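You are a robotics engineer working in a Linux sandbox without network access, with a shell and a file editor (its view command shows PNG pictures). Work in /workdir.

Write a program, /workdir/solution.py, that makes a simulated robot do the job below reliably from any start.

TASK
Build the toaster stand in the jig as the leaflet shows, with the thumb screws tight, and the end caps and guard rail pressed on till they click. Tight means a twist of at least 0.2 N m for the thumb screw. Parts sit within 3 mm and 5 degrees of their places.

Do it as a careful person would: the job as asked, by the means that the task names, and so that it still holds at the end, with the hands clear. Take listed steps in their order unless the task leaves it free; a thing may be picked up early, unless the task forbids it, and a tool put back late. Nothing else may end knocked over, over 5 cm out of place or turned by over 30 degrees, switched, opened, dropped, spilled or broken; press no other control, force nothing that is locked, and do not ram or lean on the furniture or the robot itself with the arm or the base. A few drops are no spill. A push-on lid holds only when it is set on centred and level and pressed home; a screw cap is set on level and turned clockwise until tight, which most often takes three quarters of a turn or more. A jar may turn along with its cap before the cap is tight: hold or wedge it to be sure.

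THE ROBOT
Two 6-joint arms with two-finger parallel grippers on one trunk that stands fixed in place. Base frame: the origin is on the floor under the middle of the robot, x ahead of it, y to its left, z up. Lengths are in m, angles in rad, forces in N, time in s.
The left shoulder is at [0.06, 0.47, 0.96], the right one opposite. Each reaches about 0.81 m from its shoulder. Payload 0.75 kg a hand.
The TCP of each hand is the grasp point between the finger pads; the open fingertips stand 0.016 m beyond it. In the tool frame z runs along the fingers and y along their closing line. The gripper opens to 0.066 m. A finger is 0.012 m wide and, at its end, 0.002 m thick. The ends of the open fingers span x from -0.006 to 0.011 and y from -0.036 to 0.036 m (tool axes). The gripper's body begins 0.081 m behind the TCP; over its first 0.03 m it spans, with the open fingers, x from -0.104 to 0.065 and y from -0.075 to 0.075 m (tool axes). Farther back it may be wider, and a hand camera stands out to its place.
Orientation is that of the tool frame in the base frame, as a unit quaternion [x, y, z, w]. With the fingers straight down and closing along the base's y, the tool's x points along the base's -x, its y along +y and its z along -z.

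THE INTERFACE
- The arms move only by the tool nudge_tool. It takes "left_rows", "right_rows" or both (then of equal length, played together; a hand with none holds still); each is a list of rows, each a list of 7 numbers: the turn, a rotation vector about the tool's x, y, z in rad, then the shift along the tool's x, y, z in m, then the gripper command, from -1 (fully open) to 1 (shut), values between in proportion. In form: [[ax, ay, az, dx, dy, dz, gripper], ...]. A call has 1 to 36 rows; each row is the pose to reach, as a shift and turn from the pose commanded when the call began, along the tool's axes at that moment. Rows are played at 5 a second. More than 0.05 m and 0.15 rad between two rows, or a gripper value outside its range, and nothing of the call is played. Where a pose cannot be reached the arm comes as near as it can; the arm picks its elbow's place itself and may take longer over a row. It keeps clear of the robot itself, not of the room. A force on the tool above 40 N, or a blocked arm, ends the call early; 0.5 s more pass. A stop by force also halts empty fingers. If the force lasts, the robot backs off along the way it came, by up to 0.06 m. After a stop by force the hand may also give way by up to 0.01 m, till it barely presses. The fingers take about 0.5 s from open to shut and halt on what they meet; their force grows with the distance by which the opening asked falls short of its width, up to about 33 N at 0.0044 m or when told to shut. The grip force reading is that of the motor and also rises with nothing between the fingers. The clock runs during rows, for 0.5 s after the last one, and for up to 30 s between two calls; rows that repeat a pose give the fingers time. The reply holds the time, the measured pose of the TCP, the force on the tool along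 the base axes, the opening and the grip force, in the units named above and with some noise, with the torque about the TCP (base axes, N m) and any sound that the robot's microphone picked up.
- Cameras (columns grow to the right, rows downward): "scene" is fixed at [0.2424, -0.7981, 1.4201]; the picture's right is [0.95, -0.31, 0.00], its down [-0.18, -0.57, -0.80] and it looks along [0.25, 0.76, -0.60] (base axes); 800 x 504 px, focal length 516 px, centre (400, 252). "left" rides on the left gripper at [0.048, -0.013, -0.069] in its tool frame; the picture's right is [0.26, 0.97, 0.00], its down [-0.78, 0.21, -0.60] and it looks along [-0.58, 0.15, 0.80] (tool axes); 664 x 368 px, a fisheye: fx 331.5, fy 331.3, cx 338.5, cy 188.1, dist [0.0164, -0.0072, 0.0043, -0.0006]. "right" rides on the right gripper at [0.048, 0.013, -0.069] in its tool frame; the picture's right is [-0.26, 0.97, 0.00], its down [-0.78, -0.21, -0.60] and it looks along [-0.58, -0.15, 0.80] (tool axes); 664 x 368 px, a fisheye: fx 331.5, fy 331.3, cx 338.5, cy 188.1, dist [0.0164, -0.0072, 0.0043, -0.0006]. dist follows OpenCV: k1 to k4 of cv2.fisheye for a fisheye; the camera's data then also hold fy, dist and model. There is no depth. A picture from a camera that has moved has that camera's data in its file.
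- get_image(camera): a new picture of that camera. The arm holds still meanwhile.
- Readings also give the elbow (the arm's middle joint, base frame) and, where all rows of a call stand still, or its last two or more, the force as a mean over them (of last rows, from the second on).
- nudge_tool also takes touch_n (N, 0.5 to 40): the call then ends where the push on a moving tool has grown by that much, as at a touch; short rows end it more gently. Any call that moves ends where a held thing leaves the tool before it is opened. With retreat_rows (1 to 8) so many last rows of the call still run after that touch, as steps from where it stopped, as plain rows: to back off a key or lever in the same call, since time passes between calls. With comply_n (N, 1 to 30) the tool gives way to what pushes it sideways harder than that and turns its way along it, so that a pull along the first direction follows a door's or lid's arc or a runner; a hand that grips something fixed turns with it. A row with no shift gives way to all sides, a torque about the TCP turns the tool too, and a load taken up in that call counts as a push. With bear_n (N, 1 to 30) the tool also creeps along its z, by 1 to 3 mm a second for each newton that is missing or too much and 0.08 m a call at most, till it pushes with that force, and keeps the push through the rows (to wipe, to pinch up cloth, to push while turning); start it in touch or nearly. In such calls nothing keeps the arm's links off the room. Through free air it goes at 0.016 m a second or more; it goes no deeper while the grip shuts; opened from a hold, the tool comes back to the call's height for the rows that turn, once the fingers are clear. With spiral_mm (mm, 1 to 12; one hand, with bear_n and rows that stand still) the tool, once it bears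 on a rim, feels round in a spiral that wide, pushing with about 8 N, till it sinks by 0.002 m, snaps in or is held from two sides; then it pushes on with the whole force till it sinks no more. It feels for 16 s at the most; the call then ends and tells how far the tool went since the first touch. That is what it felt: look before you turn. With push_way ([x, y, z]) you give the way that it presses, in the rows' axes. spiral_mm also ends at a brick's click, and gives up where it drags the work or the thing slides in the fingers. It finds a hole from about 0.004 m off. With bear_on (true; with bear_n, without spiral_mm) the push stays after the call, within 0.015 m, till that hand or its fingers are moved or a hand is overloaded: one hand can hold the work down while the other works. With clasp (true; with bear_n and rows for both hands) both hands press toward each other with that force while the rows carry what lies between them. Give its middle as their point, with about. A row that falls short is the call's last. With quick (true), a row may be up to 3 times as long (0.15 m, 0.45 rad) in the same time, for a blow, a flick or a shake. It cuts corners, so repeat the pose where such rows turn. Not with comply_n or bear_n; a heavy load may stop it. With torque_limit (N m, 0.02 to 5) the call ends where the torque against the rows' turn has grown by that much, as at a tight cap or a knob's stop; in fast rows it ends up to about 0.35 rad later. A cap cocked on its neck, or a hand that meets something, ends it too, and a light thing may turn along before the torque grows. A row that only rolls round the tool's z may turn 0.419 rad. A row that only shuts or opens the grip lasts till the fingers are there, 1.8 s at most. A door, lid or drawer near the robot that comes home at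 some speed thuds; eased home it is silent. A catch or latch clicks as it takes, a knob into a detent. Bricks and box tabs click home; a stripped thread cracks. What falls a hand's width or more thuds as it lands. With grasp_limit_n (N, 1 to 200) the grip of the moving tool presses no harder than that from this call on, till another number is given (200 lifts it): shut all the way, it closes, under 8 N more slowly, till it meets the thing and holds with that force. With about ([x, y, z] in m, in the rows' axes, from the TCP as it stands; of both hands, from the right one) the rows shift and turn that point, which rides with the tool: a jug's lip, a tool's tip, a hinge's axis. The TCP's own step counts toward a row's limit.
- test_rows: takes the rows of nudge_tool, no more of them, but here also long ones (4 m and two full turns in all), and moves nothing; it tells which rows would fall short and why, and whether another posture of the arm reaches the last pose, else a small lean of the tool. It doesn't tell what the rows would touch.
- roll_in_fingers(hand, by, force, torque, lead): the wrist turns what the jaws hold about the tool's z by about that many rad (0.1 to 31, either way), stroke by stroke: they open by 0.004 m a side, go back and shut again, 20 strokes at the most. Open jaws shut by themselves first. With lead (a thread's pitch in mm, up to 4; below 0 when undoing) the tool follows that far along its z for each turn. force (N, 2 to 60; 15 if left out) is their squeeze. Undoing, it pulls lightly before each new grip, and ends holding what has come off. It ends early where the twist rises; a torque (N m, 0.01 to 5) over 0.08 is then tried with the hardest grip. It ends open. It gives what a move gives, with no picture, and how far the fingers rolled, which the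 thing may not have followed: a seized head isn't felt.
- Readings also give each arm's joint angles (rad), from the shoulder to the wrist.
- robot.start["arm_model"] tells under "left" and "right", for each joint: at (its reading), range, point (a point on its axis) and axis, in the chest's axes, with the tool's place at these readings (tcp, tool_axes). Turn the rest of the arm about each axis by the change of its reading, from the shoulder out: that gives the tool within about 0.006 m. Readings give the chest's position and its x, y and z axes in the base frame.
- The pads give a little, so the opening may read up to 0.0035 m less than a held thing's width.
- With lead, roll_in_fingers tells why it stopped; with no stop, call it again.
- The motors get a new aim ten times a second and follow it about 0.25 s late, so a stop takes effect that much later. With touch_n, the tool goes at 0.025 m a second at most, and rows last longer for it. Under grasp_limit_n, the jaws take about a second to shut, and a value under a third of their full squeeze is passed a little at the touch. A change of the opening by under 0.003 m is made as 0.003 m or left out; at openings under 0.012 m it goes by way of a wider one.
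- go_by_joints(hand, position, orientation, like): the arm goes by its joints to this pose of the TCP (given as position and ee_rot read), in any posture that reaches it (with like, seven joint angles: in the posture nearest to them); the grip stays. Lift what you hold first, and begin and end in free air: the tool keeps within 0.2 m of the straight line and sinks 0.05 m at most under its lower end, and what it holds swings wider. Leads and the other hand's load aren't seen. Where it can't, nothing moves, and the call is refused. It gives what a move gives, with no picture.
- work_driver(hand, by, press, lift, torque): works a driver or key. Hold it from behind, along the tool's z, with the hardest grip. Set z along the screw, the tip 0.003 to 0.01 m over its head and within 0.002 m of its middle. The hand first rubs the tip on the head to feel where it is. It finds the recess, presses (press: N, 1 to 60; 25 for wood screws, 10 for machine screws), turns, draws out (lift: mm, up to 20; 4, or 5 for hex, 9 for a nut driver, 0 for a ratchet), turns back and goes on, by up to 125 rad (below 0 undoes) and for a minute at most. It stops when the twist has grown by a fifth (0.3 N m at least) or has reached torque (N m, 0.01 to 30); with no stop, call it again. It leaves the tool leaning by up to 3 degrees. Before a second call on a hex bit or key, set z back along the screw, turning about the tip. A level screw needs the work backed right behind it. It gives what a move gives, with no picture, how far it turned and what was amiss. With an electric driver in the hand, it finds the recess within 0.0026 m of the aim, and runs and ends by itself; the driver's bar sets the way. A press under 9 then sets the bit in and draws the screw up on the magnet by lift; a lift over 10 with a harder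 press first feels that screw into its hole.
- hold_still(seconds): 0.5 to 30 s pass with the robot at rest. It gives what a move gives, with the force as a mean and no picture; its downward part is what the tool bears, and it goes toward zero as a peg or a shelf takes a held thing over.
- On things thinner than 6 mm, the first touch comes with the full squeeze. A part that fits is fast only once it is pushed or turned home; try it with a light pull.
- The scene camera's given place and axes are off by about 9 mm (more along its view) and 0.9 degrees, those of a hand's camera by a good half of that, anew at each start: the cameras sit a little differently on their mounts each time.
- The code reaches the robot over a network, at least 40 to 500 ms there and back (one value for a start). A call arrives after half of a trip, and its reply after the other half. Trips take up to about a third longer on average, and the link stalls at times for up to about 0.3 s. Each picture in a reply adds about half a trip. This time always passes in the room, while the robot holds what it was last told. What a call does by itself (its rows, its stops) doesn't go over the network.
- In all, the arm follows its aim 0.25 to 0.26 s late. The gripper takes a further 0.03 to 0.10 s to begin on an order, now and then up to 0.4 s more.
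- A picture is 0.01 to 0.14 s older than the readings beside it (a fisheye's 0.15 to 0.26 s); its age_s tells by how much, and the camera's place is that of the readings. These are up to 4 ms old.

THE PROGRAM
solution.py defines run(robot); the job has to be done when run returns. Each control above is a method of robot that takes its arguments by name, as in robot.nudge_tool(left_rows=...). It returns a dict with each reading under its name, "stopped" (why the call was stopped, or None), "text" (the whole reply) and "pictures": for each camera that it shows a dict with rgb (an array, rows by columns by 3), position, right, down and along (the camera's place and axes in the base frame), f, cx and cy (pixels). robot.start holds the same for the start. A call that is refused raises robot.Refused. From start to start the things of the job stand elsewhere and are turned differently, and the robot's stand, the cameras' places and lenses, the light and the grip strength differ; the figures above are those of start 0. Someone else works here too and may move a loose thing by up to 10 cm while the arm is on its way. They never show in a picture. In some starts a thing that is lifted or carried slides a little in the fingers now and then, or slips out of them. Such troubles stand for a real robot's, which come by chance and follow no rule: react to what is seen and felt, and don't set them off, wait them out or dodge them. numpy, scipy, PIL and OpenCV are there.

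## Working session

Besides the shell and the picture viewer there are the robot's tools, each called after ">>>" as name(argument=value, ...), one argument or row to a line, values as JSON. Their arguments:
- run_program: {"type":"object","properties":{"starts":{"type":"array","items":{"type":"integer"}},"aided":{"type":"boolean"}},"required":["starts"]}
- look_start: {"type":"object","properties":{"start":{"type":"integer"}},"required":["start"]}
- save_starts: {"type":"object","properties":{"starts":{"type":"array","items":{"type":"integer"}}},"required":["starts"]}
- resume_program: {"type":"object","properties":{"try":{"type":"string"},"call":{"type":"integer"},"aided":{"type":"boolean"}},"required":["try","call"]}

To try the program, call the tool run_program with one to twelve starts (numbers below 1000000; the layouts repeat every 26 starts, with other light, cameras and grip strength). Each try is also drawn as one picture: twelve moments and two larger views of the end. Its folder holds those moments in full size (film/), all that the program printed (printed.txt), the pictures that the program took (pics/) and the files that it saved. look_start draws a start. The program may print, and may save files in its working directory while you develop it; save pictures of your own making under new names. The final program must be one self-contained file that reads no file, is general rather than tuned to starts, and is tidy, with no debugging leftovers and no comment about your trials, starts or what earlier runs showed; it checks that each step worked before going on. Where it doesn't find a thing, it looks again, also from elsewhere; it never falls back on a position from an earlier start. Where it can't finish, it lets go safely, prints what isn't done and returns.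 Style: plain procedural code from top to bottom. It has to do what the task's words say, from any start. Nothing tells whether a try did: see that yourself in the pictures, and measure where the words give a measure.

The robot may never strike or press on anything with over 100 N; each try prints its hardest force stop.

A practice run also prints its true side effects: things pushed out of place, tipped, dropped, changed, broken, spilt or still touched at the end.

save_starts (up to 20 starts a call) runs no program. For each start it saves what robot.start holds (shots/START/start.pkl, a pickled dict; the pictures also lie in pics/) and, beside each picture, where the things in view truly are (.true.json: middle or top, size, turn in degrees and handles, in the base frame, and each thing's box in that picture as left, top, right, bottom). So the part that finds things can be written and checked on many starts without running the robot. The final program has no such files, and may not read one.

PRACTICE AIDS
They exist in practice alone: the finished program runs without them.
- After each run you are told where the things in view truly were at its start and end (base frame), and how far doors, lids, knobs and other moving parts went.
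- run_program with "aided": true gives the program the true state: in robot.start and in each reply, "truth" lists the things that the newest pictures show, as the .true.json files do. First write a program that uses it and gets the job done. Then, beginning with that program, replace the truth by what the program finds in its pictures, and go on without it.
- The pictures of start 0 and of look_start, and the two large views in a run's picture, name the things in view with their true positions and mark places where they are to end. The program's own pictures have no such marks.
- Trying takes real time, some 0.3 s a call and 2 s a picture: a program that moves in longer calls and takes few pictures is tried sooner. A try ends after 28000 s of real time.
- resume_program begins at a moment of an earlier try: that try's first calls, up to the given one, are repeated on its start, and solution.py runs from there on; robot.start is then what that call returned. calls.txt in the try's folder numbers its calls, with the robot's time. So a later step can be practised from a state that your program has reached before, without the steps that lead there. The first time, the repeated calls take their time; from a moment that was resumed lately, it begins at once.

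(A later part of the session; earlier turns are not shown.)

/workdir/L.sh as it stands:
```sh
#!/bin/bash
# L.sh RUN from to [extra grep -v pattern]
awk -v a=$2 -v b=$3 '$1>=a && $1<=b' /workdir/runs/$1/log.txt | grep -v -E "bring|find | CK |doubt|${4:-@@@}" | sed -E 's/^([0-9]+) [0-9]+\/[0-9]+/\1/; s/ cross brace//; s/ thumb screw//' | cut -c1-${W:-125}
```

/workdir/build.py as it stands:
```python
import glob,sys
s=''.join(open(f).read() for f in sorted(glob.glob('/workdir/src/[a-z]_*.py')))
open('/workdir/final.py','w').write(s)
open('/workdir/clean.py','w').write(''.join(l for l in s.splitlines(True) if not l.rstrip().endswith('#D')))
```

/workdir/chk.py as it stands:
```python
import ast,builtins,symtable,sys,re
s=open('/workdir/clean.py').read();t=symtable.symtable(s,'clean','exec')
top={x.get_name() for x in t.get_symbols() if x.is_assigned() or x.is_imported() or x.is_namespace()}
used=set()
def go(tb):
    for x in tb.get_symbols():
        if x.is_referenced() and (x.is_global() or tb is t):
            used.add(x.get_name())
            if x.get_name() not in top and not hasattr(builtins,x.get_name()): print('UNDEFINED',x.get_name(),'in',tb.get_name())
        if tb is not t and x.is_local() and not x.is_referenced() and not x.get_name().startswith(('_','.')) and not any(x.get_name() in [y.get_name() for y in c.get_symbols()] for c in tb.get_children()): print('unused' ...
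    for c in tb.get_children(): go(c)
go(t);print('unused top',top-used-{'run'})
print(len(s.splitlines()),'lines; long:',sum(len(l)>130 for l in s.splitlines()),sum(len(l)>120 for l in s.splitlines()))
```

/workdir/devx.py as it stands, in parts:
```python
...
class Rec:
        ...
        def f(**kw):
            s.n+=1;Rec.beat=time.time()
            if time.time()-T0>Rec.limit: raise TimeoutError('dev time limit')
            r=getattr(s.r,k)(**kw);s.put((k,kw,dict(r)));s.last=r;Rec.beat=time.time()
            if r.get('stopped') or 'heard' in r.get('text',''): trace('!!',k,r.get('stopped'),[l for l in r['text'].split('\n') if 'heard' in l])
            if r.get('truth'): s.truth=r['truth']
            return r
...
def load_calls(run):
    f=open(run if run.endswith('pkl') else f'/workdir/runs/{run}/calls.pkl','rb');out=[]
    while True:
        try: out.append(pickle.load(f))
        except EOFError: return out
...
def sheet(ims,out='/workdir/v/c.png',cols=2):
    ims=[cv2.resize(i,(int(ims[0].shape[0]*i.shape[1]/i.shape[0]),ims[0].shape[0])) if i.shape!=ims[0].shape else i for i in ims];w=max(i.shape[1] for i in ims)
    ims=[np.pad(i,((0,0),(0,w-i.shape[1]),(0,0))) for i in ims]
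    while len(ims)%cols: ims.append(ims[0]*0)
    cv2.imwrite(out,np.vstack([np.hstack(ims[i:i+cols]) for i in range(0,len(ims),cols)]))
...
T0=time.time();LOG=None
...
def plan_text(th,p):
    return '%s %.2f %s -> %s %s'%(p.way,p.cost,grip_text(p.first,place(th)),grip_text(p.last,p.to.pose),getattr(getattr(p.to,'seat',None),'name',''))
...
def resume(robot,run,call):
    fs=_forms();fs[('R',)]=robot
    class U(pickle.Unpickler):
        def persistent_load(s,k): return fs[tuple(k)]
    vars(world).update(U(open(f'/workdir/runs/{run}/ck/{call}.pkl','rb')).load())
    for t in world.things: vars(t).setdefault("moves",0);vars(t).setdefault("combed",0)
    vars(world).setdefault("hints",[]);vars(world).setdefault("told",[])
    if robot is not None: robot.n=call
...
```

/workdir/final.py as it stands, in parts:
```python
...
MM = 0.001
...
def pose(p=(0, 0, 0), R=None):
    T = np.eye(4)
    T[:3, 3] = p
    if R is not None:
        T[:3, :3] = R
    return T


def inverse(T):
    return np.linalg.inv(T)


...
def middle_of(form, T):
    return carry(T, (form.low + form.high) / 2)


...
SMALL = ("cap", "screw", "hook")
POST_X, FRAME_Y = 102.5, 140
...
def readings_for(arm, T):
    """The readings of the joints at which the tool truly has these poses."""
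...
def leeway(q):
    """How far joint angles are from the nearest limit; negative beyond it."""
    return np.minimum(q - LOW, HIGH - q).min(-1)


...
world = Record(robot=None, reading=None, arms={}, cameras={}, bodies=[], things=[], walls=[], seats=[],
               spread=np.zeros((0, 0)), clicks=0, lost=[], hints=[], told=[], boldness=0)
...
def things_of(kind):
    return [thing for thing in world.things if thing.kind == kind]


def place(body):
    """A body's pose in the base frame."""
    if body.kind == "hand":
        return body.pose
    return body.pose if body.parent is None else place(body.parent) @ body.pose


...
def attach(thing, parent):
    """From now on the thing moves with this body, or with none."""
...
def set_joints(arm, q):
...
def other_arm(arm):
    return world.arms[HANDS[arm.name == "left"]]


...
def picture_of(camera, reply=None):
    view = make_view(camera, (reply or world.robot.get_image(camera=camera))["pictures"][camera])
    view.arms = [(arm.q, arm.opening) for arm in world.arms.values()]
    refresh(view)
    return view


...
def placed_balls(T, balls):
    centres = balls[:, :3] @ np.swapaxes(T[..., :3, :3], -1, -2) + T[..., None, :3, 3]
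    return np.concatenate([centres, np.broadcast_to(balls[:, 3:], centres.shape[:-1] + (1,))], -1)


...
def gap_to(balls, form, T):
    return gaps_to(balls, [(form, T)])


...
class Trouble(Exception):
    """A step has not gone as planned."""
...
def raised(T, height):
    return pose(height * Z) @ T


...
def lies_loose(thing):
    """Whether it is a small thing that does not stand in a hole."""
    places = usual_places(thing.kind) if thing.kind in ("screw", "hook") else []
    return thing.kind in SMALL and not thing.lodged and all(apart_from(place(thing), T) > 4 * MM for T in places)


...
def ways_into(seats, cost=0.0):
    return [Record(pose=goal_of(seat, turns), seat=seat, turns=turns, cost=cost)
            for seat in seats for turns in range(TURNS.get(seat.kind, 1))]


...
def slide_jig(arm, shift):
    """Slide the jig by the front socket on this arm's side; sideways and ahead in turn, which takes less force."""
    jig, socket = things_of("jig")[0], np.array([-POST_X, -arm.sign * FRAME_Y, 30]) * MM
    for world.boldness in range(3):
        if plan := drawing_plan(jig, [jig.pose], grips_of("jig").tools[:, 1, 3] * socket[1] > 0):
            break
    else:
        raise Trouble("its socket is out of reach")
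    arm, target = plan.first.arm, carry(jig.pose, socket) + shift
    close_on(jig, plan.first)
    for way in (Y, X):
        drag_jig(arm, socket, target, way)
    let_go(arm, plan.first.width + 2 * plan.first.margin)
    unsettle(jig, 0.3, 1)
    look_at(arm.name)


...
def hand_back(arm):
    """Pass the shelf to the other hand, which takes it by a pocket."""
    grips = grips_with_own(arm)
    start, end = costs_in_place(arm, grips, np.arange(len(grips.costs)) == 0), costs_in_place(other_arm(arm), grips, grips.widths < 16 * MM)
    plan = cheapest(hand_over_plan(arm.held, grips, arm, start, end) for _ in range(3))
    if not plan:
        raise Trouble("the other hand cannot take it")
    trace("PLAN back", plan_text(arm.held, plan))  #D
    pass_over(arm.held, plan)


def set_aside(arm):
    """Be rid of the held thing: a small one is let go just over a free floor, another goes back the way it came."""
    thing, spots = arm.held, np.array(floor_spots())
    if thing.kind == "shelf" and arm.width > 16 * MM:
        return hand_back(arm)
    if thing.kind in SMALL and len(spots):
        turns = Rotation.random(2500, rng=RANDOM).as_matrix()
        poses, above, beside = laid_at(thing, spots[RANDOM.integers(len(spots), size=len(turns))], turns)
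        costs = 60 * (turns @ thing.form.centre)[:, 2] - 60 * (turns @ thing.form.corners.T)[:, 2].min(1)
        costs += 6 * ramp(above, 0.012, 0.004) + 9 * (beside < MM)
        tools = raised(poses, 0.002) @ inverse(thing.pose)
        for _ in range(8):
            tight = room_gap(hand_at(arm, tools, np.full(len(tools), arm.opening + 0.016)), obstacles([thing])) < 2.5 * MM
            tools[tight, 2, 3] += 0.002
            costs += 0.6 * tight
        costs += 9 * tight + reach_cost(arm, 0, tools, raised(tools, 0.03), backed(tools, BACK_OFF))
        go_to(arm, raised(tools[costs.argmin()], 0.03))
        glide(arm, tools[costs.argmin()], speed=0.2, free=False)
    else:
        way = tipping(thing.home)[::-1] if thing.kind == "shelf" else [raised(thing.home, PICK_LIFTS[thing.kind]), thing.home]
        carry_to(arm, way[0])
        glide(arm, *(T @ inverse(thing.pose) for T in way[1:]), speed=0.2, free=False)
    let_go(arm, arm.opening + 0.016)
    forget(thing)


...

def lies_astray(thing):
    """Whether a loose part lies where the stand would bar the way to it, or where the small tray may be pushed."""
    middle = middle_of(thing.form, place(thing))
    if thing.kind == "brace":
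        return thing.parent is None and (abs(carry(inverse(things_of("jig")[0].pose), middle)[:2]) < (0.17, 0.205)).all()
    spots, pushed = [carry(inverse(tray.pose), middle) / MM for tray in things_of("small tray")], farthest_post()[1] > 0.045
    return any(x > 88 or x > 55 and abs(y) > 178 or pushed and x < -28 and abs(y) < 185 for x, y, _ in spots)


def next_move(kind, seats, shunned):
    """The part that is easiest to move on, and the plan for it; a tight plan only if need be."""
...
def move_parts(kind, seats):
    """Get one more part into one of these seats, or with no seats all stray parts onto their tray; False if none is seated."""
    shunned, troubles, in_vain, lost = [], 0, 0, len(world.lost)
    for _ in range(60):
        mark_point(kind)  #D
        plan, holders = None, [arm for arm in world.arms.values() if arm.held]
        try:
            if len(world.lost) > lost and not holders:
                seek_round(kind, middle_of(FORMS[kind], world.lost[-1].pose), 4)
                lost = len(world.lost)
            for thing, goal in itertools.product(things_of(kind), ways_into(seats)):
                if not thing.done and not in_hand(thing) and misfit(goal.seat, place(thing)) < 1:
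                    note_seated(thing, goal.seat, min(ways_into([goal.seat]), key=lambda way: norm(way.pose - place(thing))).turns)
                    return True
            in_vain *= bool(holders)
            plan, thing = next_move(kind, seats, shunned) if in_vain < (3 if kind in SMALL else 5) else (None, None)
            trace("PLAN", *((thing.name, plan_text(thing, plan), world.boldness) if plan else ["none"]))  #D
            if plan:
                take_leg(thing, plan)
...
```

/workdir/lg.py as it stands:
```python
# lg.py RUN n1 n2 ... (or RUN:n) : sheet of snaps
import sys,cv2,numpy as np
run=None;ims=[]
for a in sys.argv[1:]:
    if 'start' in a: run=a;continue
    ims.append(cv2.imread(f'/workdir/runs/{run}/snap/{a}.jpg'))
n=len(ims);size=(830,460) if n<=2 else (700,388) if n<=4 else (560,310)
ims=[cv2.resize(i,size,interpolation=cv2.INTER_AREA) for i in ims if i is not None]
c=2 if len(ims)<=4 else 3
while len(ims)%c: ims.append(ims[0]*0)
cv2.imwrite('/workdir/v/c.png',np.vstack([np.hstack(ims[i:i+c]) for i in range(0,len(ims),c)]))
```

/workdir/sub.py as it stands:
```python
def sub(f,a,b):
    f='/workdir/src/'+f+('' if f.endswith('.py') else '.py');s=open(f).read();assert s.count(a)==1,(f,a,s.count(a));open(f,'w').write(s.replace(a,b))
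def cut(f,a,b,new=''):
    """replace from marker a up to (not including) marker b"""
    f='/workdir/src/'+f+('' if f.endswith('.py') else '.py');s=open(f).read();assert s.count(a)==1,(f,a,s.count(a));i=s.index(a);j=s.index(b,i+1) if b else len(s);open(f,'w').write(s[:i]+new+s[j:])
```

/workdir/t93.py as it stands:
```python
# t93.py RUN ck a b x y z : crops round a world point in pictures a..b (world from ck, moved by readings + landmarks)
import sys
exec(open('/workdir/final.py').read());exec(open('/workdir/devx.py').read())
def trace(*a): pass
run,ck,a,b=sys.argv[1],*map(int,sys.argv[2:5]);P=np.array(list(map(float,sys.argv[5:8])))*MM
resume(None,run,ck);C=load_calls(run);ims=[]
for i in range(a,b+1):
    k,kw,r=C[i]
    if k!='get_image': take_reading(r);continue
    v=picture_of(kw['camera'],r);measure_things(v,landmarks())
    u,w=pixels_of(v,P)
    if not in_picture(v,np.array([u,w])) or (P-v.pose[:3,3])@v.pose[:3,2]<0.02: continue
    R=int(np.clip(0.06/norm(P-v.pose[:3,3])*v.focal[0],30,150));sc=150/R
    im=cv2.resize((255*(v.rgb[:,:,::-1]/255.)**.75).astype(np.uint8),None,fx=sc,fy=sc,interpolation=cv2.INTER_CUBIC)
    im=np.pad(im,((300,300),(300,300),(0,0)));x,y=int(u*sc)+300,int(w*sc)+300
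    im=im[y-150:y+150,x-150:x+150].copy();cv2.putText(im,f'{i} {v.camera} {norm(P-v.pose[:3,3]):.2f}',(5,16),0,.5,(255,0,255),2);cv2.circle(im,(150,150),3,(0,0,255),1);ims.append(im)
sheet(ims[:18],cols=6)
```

View /workdir/v/a.png

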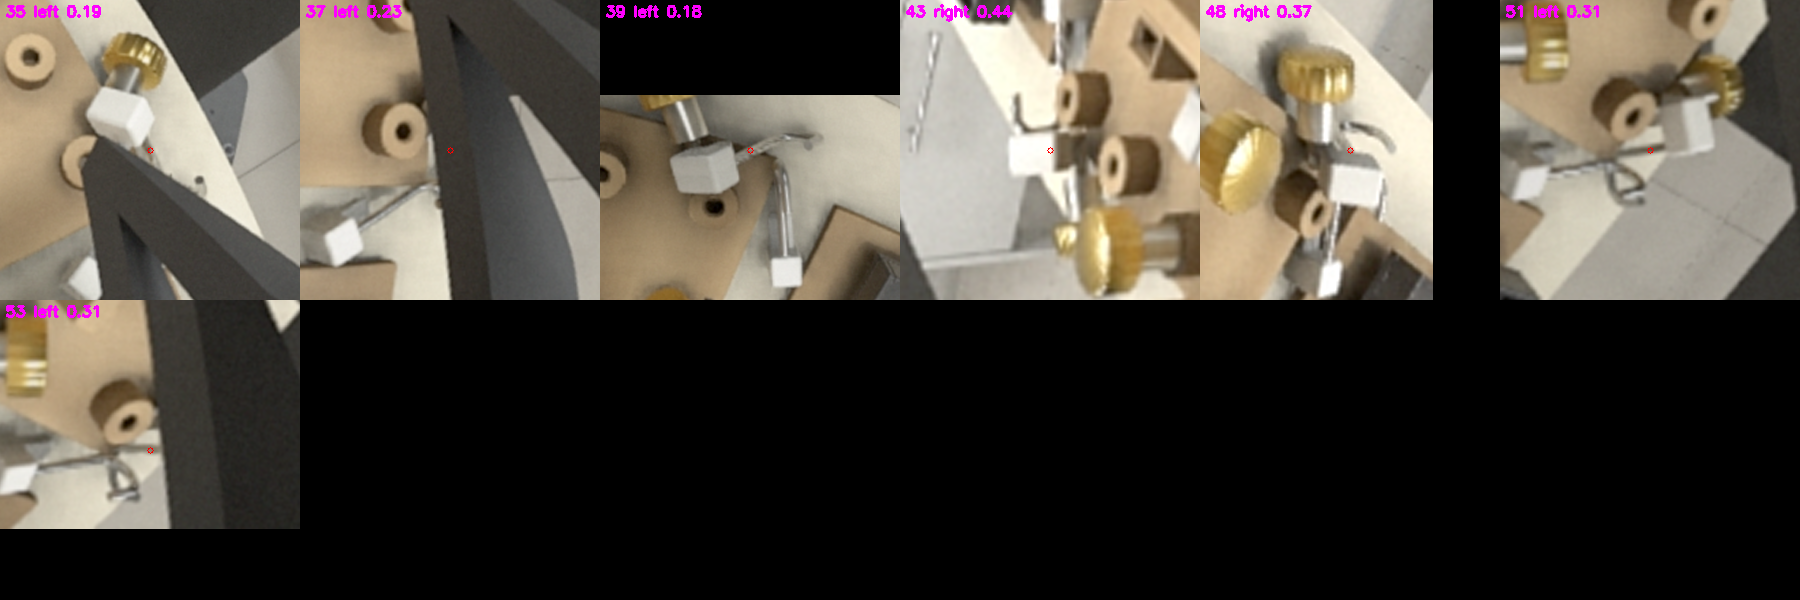

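```bash
cd /workdir && python t93.py 044_start161 648 649 690 280 105 760; W=150 ./L.sh 044_start161 662 686 "sink|wiggled| view " | head -20; cat > t96.py <<'E'
import sys
exec(open('/workdir/final.py').read());exec(open('/workdir/devx.py').read())
for run,ck in [('044_start161',662)]+[(r,min(c for c in map(lambda f:int(f[:-4]),os.listdir(f'runs/{r}/ck')))) for r in sorted(os.listdir('runs')) if r[:3] in ('039','044')]:
    resume(None,run,ck)
    L=[t for t in world.things if lies_loose(t)]
    for a in L:
        for b in L:
            if a is not b:
                g=[gap_to(placed_balls(raised(place(a),h),a.form.balls),b.form,place(b)).min()/MM for h in (0,.004,.008,.012,.02)]
                if min(g)<1.5: print(run,ck,a.name,'raised vs',b.name,np.round(g,1))
E
python t96.py
```

```text
662 PLAN screw 29 hand over 6.73 r t23 az96 m5 [ 6 25 21] -> l t22 az-136 m9 [ 0  0 28]  0
665 before screw 29 (0.81 88) 
667 before screw 29 (0.81 92) 
669 shut 11.1 of 12.0
670 lifted 10.9
671 held 0.82 74.0 [-0.0 -0.0 0.0 0.0 -0.0 -0.2] op 10.9
671 PLAN screw 29 hand over 6.26 r t23 az96 m5 [ 5 24 21] -> l t35 az-114 m9 [-3 -5 25]  0
675 held 0.89 75.0 [-1.0 -1.6 -0.6 0.0 0.3 -1.1] op 10.9
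677 before screw 29 (0.85 53) 
679 before screw 29 (0.92 50) 
681 shut 23.9 of 25.2
685 held 0.85 76.0 [0.0 -0.0 0.0 -0.1 -0.0 0.2] op 23.9
685 PLAN screw 29 direct 0.37 l t33 az-111 m5 [-3 -6 25] -> l t30 az-75 m9 [-3 -6 25] front left 0Traceback (most recent call last):
  File "/workdir/t96.py", line 4, in <module>
    resume(None,run,ck)
    ~~~~~~^^^^^^^^^^^^^
  File "<string>", line 128, in resume
FileNotFoundError: [Errno 2] No such file or directory: '/workdir/runs/044_start161/ck/662.pkl'
```

View /workdir/v/c.png

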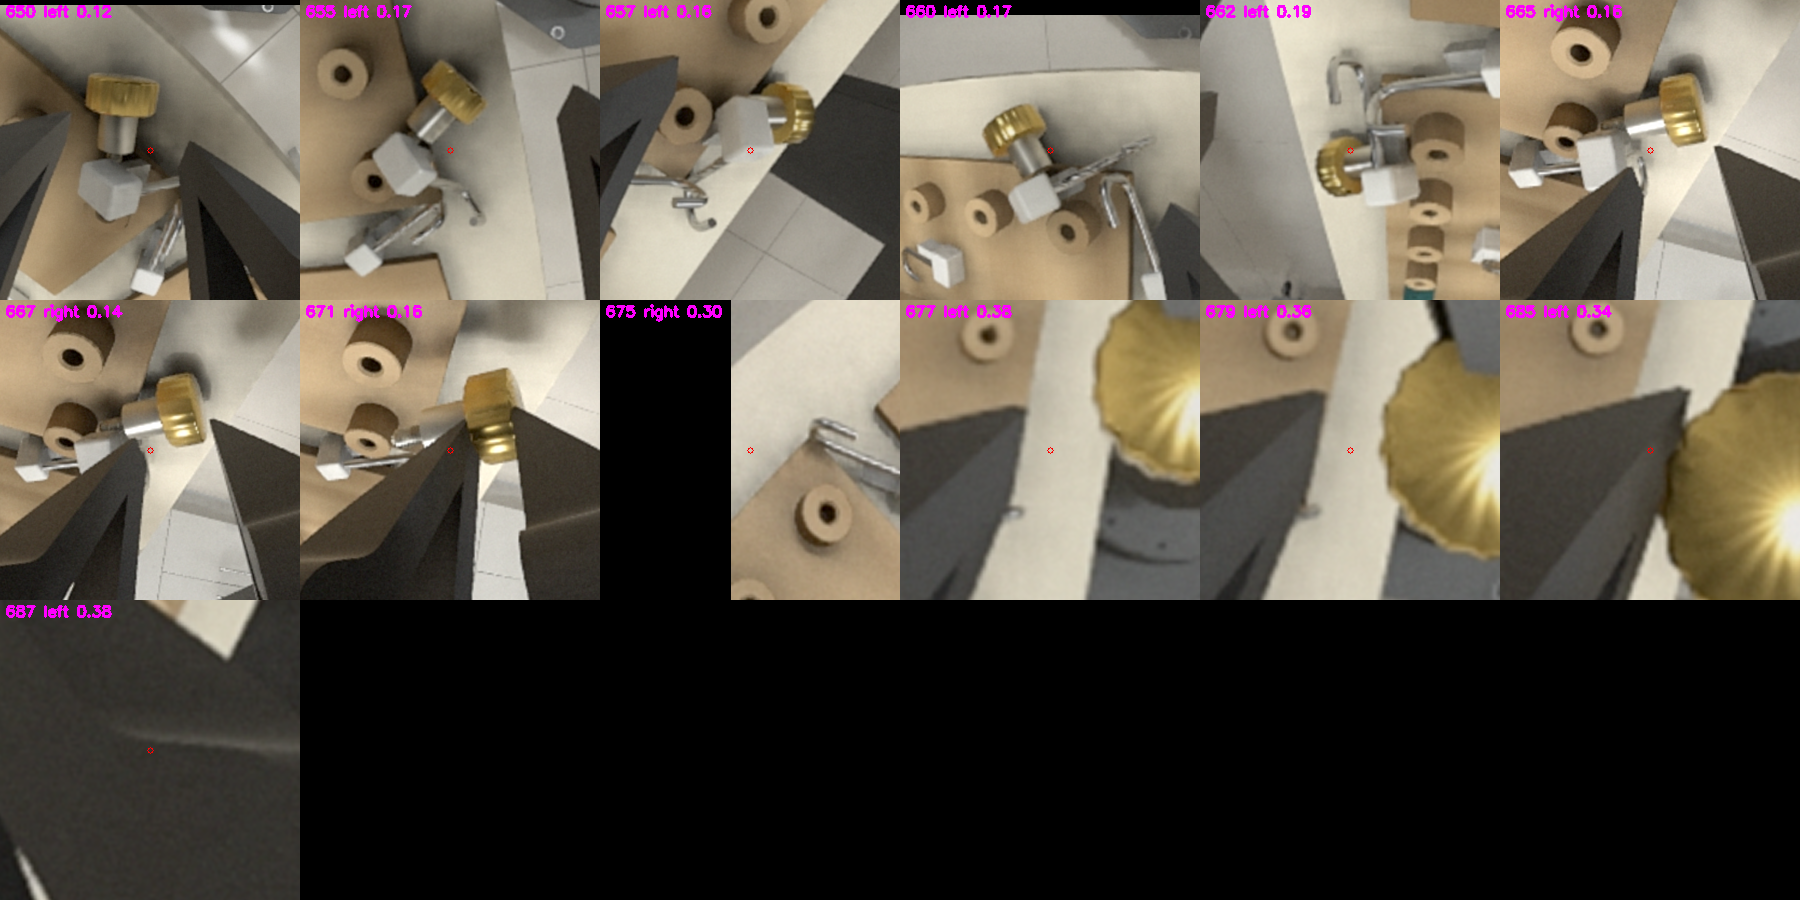

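```bash
cd /workdir && cat > t96.py <<'E'
import sys
exec(open('/workdir/final.py').read());exec(open('/workdir/devx.py').read())
for run,ck in [('044_start161',671)]+[(r,min(c for c in map(lambda f:int(f[:-4]),os.listdir(f'runs/{r}/ck')))) for r in sorted(os.listdir('runs')) if r[:3] in ('039','044','038','035')]:
    try: resume(None,run,ck)
    except Exception as e: continue
    for a in world.arms.values():
        if a.held: t=a.held;a.held=None;attach(t,None);t.pose=t.home
    L=[t for t in world.things if lies_loose(t)]
    for a in L:
        for b in L:
            if a is not b:
                g=[gap_to(placed_balls(raised(place(a),h),a.form.balls),b.form,place(b)).min()/MM for h in (0,.004,.008,.012,.02)]
                if min(g)<1.5: print(run,int(run[9:])%26,ck,a.name,'raised vs',b.name,np.round(g,1))
E
python t96.py; grep -n "def forget" -A12 src/*.py | cut -d- -f3-; grep -n "def plan_for" -A22 src/*.py | cut -d- -f3-
```

```text
044_start161 5 671 cap 18 raised vs hook 23 [1.8 1.4 1.8 2.1 5.5]
044_start161 5 671 hook 23 raised vs cap 18 [1.1 1.1 1.2 1.3 4.1]
044_start161 5 671 hook 27 raised vs screw 29 [-0.8  2.8  5.2  7.3 11.5]
044_start161 5 671 screw 29 raised vs hook 27 [-0.1 -3.2 -4.9 -5.  -2.4]
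035_start90 12 53 cap 19 raised vs hook 24 [ 1.2 -0.1  3.8  7.7 15.6]
035_start97 19 41 cap 16 raised vs hook 24 [ 1.4  1.5  4.9  8.8 16.6]
035_start97 19 41 cap 18 raised vs hook 24 [-0.7  0.4  4.3  8.3 16.2]
038_start112 8 40 hook 25 raised vs screw 20 [2.1 1.1 1.  1.5 3.8]
038_start116 12 44 cap 19 raised vs hook 24 [ 2.6 -0.2  2.1  6.1 14.1]
038_start122 18 41 hook 28 raised vs screw 23 [ 4.9  1.2 -2.1  0.5  8.2]
038_start123 19 40 cap 17 raised vs hook 24 [ 1.1  1.2  4.6  8.5 16.5]
038_start123 19 40 cap 18 raised vs hook 24 [-0.3 -0.   4.   7.9 15.9]
039_start106 2 42 hook 27 raised vs hook 26 [1.3 1.2 1.2 2.3 7.3]
039_start112 8 39 hook 24 raised vs screw 20 [2.1 0.8 0.6 1.  2.9]
039_start130 0 42 hook 26 raised vs hook 25 [ 0.7  3.8  7.6 11.4 19.2]
039_start142 12 38 cap 19 raised vs hook 24 [ 0.8  0.8  4.6  8.5 16.3]
039_start149 19 42 cap 18 raised vs hook 24 [-0.3 -0.3  3.5  7.3 15.1]
044_start161 5 56 hook 23 raised vs cap 18 [1.2 1.3 1.4 1.6 4.1]
044_start168 12 60 cap 19 raised vs hook 24 [ 0.9  0.1  4.1  8.  15.8]
044_start175 19 40 cap 16 raised vs hook 24 [ 1.3  1.1  4.   7.9 15.8]
044_start175 19 40 cap 18 raised vs hook 24 [-0.3 -0.1  3.8  7.6 15.5]
src/e_world.py:32:def forget(thing):
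    """The thing is not where it was thought to be."""
    attach(thing, None)
    world.things = [other for other in world.things if other is not thing]
    world.lost.append(thing)


def things_of(kind):
    return [thing for thing in world.things if thing.kind == kind]


def place(body):
    """A body's pose in the base frame."""
src/k_seats.py:91:def plan_for(thing, seats, shunned=()):
    if thing.kind == "screw" and not in_hand(thing):
        thing.pose = thing.pose @ pose(R=turn(np.arctan2(-place(thing)[2, 0], place(thing)[2, 1]) * Z))
    goals = ways_into(seats) or stations_for(thing)
    plan = goals and plan_move(thing, goals, lodgings_for(thing, seats), shunned)
    if not plan and thing.kind == "shelf" and world.boldness > 1 and not in_hand(thing):
        return drawing_plan(thing, [place(thing), drawn_forth(place(thing))])
    return plan
```

```bash
cd /workdir && python - <<'E'
exec(open('sub.py').read())
sub('z_job','''def lies_astray(thing):
    """Whether a loose part lies where the stand would bar the way to it, or where the small tray may be pushed."""
    middle = middle_of(thing.form, place(thing))
''','''def lies_on(thing, other):
    """Whether a loose part would be thrown off if the other one were lifted."""
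    if thing is other or not all(lies_loose(each) and not each.done for each in (thing, other)):
        return False
    return gap_to(placed_balls(raised(place(other), 0.008), other.form.balls), thing.form, place(thing)).min() < -2.5 * MM


def unburden(kind):
    """Move a part that lies on one of this kind; False if there is none."""
    for thing in world.things:
        if thing.moves < 2 and any(lies_on(thing, other) for other in things_of(kind)):
            move_parts(thing.kind, [])
            thing.moves += 1
            return True
    return False


def lies_astray(thing):
    """Whether a loose part lies on another, where the stand would bar the way to it, or where the small tray may be pushed."""
    middle = middle_of(thing.form, place(thing))
    if any(lies_on(thing, other) for other in world.things):
        return True
''')
sub('z_job','''            for thing, goal in itertools.product(things_of(kind), ways_into(seats)):''','''            if seats and not holders and unburden(kind):
                continue
            for thing, goal in itertools.product(things_of(kind), ways_into(seats)):''')
sub('l_hands','''    jig, socket = things_of("jig")[0], np.array([-POST_X, -arm.sign * FRAME_Y, 30]) * MM
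''','''    jig, socket = things_of("jig")[0], np.array([-POST_X, -arm.sign * FRAME_Y, 30]) * MM
    if arm.held or other_arm(arm).held:
        raise Trouble("the hands are not free to slide it")
''')
sub('l_hands','''    """Pass the shelf to the other hand, which takes it by a pocket."""''','''    """Pass a large thing to the other hand; that takes the shelf by a pocket."""''')
sub('l_hands','''    if thing.kind == "shelf" and arm.width > 16 * MM:
        return hand_back(arm)
''','''    beyond = leeway(readings_for(arm, thing.home @ inverse(thing.pose))) < 0
    if arm.width > 16 * MM if thing.kind == "shelf" else beyond and thing.kind not in SMALL:
        return hand_back(arm)
''')
E
python build.py; python chk.py | grep -v '^unused '; cat > t97.py <<'E'
exec(open('/workdir/final.py').read());exec(open('/workdir/devx.py').read())
def trace(*a): print('%.0f'%(time.time()-T0),*map(_f,a))
resume(None,'044_start175',1343)
arm=world.arms['right'];th=arm.held;print(th and th.name, leeway(readings_for(arm, th.home @ inverse(th.pose))))
def pass_over(thing,plan):
    g,t=plan.first.arm,plan.last.arm
    set_joints(g,readings_for(g,pose((0.27, 0.5, 1.1), np.diag([-1.0, 1, -1]))));set_joints(t,readings_for(t,plan.to.pose@plan.last.tool))
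    g.held=None;attach(thing,t);thing.pose=inverse(plan.last.tool);t.held=thing;t.width=plan.last.width;t.grip_cost=0
for b in (0,2):
    world.boldness=b
set_aside(arm)
p,t=next_move('rail',[s for s in world.seats if s.kind=='rail'],[]);print(p and plan_text(t,p))
resume(None,'044_start161',671)
for a in world.arms.values():
    if a.held: t=a.held;a.held=None;attach(t,None);t.pose=t.home
print([(t.name,lies_astray(t)) for t in things_of('hook')])
p,t=next_move('hook',[],[]);print(t.name,p and plan_text(t,p),world.boldness)
E
python t97.py
```

```text
3546 lines; long: 31 106
rail 15 -2.9273981098336805
3 PLAN back hand over 2.23 r t44 az-3 m5 [36 -1 63] -> l t97 az-129 m5 [-27   6  61] 
hand over 2.08 l t97 az-129 m5 [-27   6  61] -> r t68 az106 m9 [29 -5 66] 
[('hook 23', False), ('hook 24', False), ('hook 25', False), ('hook 27', True), ('hook 28', False)]
hook 27 direct 5.65 l t57 az65 m9 [-5 -6 21] -> l t43 az-29 m9 [-5 -6 21]  0
```

```bash
cd /workdir && for s in 159 165 178 172; do c=$(grep "TROUBLE it is not in its seat" runs/044_start$s/log.txt | head -1 | cut -d' ' -f1); echo == $s $c; W=140 ./L.sh 044_start$s $((c-16)) $((c+30)) "sink| view |before|shut|lifted" | head -16; done; grep -h '!! nudge_tool stopped' runs/044_start16[08]/log.txt | cut -c1-130
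```

```text
== 159 459
443 held 0.87 152.0 [-0.9 3.7 0.6 -0.6 -0.4 1.5] op 24.2
454 where 0.36 134.0 stray 0.39 143.0 [-15.0 -2.3 4.9 -3.0 0.0 4.8]
457 where 0.37 188.0 stray 0.43 231.0 [-4.3 -9.5 1.7 1.5 5.1 6.3]
459 where 0.37 234.0 stray 0.43 244.0 [-6.1 -1.1 7.9 -2.4 7.2 4.2]
459 seen back left 0.37 234.0 False
459 TROUBLE it is not in its seat
470 PLAN screw 21 direct 1.48 r t50 az-69 m9 [ 3 -1 27] -> r t50 az33 m5 [ 3 -1 27] back left 0
478 tray 0.89 296.0 0.89 
480 tray 0.88 333.0 0.88 
482 held 0.77 109.0 [-0.0 -0.0 0.0 0.1 -0.0 0.1] op 24.2
482 PLAN screw 21 direct 1.16 r t50 az-68 m5 [ 4 -1 28] -> r t53 az18 m5 [ 4 -1 28] back left 0
486 held 0.82 146.0 [-0.6 3.1 0.2 -0.5 -0.2 2.1] op 24.2
== 165 544
533 where 0.88 136.0 stray 0.88 134.0 [1.9 0.5 3.1 0.3 -1.0 1.9]
539 where 0.34 148.0 stray 0.47 134.0 [-7.2 -10.0 0.8 -7.3 3.7 -2.0]
542 where 0.35 195.0 stray 0.52 189.0 [-7.8 -10.7 -0.1 -7.7 2.9 -1.7]
544 where 0.36 247.0 stray 0.49 222.0 [1.5 -15.2 1.5 -5.8 3.5 -2.5]
544 seen back left 0.36 247.0 False
544 TROUBLE it is not in its seat
554 PLAN screw 22 direct 1.69 l t39 az-117 m9 [-2  8 27] -> l t40 az-15 m5 [-2  8 27] back left 0
563 tray 0.83 238.0 0.83 
565 tray 0.87 256.0 0.87 
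567 held 0.87 65.0 [-0.0 -0.1 -0.0 -0.1 0.0 0.0] op 24.1
567 PLAN screw 22 direct 1.40 l t40 az-117 m5 [-3 11 29] -> l t40 az-15 m5 [-3 11 29] back left 0
573 held 0.85 106.0 [-0.1 -0.1 -0.1 -0.5 0.0 1.6] op 24.1
== 178 567
555 where 0.82 126.0 stray 0.79 141.0 [-2.1 2.4 -5.6 1.3 0.7 0.6]
561 where 0.45 130.0 stray 0.55 161.0 [1.7 11.3 -20.8 -0.5 -4.3 9.3]
565 where 0.44 196.0 stray 0.53 220.0 [-2.5 17.9 -5.1 1.5 1.5 9.0]
567 where 0.44 259.0 stray 0.46 292.0 [-3.1 17.3 -4.2 1.1 1.4 9.2]
567 seen back left 0.44 259.0 False
567 TROUBLE it is not in its seat
577 PLAN screw 21 direct 2.70 l t59 az-103 m9 [ 2  7 29] -> l t60 az-47 m5 [ 2  7 29] back left 0
585 tray 0.93 227.0 0.93 
587 tray 0.90 312.0 0.90 
589 held 0.90 99.0 [-0.0 0.0 0.0 0.1 0.0 -0.2] op 23.9
589 PLAN screw 21 direct 2.40 l t60 az-103 m5 [ 2  8 29] -> l t59 az-47 m5 [ 2  8 29] back left 0
594 held 0.87 129.0 [0.4 -0.8 -0.8 -0.5 0.4 0.6] op 23.9
== 172 716
705 where 0.87 75.0 stray 0.88 75.0 [-0.3 5.4 7.7 0.3 0.1 1.2]
711 where 0.21 88.0 stray 0.32 92.0 [2.0 -7.7 2.7 3.4 -3.7 5.9]
714 where 0.26 143.0 stray 0.36 137.0 [4.2 -2.4 5.9 1.5 6.3 -0.0]
716 where 0.29 168.0 stray 0.37 186.0 [1.3 0.5 4.0 -0.2 0.7 6.3]
716 seen front right 0.29 168.0 False
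716 TROUBLE it is not in its seat
727 PLAN screw 32 direct 0.88 r t59 az-4 m9 [ 0 -2 27] -> r t10 az77 m9 [ 0 -2 27] front right 0
737 held 0.82 91.0 [-0.0 0.0 -0.0 0.1 -0.0 0.0] op 23.9
737 PLAN screw 32 direct 0.49 r t59 az-2 m5 [ 0  0 28] -> r t11 az78 m9 [ 0  0 28] front right 0
741 held 0.80 113.0 [0.5 0.8 0.1 -0.5 -0.4 1.3] op 23.9
366 1051/107 !! nudge_tool stopped in row 23 (left hand): the force on the tool passed its limit at 40 N (the readings are from af
606 1687/145 !! nudge_tool stopped in row 7 (left hand): the held thing left the tool; the commanded pose is now the measured one 
874 2421/169 !! nudge_tool stopped in row 6 (left hand): the held thing left the tool; the commanded pose is now the measured one 
276 779/94 !! nudge_tool stopped in row 4 (right hand): the held thing left the tool; the commanded pose is now the measured one (
494 1221/128 !! nudge_tool stopped in row 9 (right hand): the held thing left the tool; the commanded pose is now the measured one
520 1261/133 !! nudge_tool stopped in row 7 (right hand): the force on the tool passed its limit at 40 N (the readings are from af
521 1279/139 !! nudge_tool stopped in row 12 (right hand): the held thing left the tool; the commanded pose is now the measured on
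1747 4359/311 !! nudge_tool stopped in row 32 (right hand): the force on the tool passed its limit at 40 N (the readings are from 
1749 4365/311 !! nudge_tool stopped in row 4 (right hand): the force on the tool passed its limit at 50 N (the readings are from a
```

```bash
cd /workdir && W=170 ./L.sh 044_start159 438 457 " view " | head -24; W=170 ./L.sh 044_start165 520 540 " view " | head -24;  W=170 ./L.sh 044_start178 544 562 " view " | head -24; python lg.py 044_start159 459; python - <<'E'
exec(open('/workdir/final.py').read());exec(open('/workdir/devx.py').read())
ims=[]
for run,a,b in (('044_start159',443,459),('044_start165',531,544),('044_start178',553,567)):
    C=load_calls(run);n=0
    idx=[i for i in range(a,b+1) if C[i][0]=='get_image'];print(run,idx)
    for i in idx[-6:]:
        k,kw,r=C[i];im=np.array(r['pictures'][kw['camera']]['rgb'])[:,:,::-1];im=(255*(im/255.)**.7).astype(np.uint8).copy();cv2.putText(im,f'{run[9:]} {i} {kw["camera"]}',(5,20),0,.6,(255,0,255),2);ims.append(cv2.resize(im,(600,332)))
    del C
sheet(ims,cols=3)
E
```

```text
438 held 0.83 111.0 [-0.0 0.0 0.0 0.0 -0.0 0.1] op 24.2
438 PLAN screw 22 direct 0.63 r t50 az91 m5 [ 5  0 28] -> r t53 az62 m9 [ 5  0 28] back left 0
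443 held 0.87 152.0 [-0.9 3.7 0.6 -0.6 -0.4 1.5] op 24.2
445 sink 6.00 is 8.20 0.72 24.2
446 sink 3.00 is 7.83 1.32 24.2
454 where 0.36 134.0 stray 0.39 143.0 [-15.0 -2.3 4.9 -3.0 0.0 4.8]
457 where 0.37 188.0 stray 0.43 231.0 [-4.3 -9.5 1.7 1.5 5.1 6.3]
520 lifted 24.1
521 held 0.82 108.0 [-0.0 -0.0 0.0 -0.1 -0.0 -0.1] op 24.1
521 PLAN screw 23 direct 0.83 l t49 az-146 m5 [-3  1 26] -> l t49 az-77 m9 [-3  1 26] back left 0
525 held 0.84 162.0 [-1.3 -1.1 1.9 -0.2 -0.0 -1.5] op 24.1
530 sink 6.00 is 8.54 0.09 24.1
531 sink 3.00 is 7.40 0.50 24.1
533 where 0.88 136.0 stray 0.88 134.0 [1.9 0.5 3.1 0.3 -1.0 1.9]
539 where 0.34 148.0 stray 0.47 134.0 [-7.2 -10.0 0.8 -7.3 3.7 -2.0]
544 lifted 23.9
545 held 0.82 118.0 [-0.0 0.0 0.0 0.0 0.0 -0.0] op 23.9
545 PLAN screw 20 direct 1.40 r t50 az87 m5 [ 2 -4 29] -> r t51 az43 m9 [ 2 -4 29] back left 0
550 held 0.81 150.0 [0.2 0.3 0.1 -0.4 -0.5 0.3] op 23.9
552 sink 6.00 is 7.61 0.20 23.9
553 sink 3.00 is 7.65 0.90 23.9
555 where 0.82 126.0 stray 0.79 141.0 [-2.1 2.4 -5.6 1.3 0.7 0.6]
561 where 0.45 130.0 stray 0.55 161.0 [1.7 11.3 -20.8 -0.5 -4.3 9.3]
044_start159 [443, 447, 448, 453, 454, 457, 459]
044_start165 [532, 533, 538, 539, 542, 544]
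044_start178 [554, 555, 560, 561, 565, 567]
```

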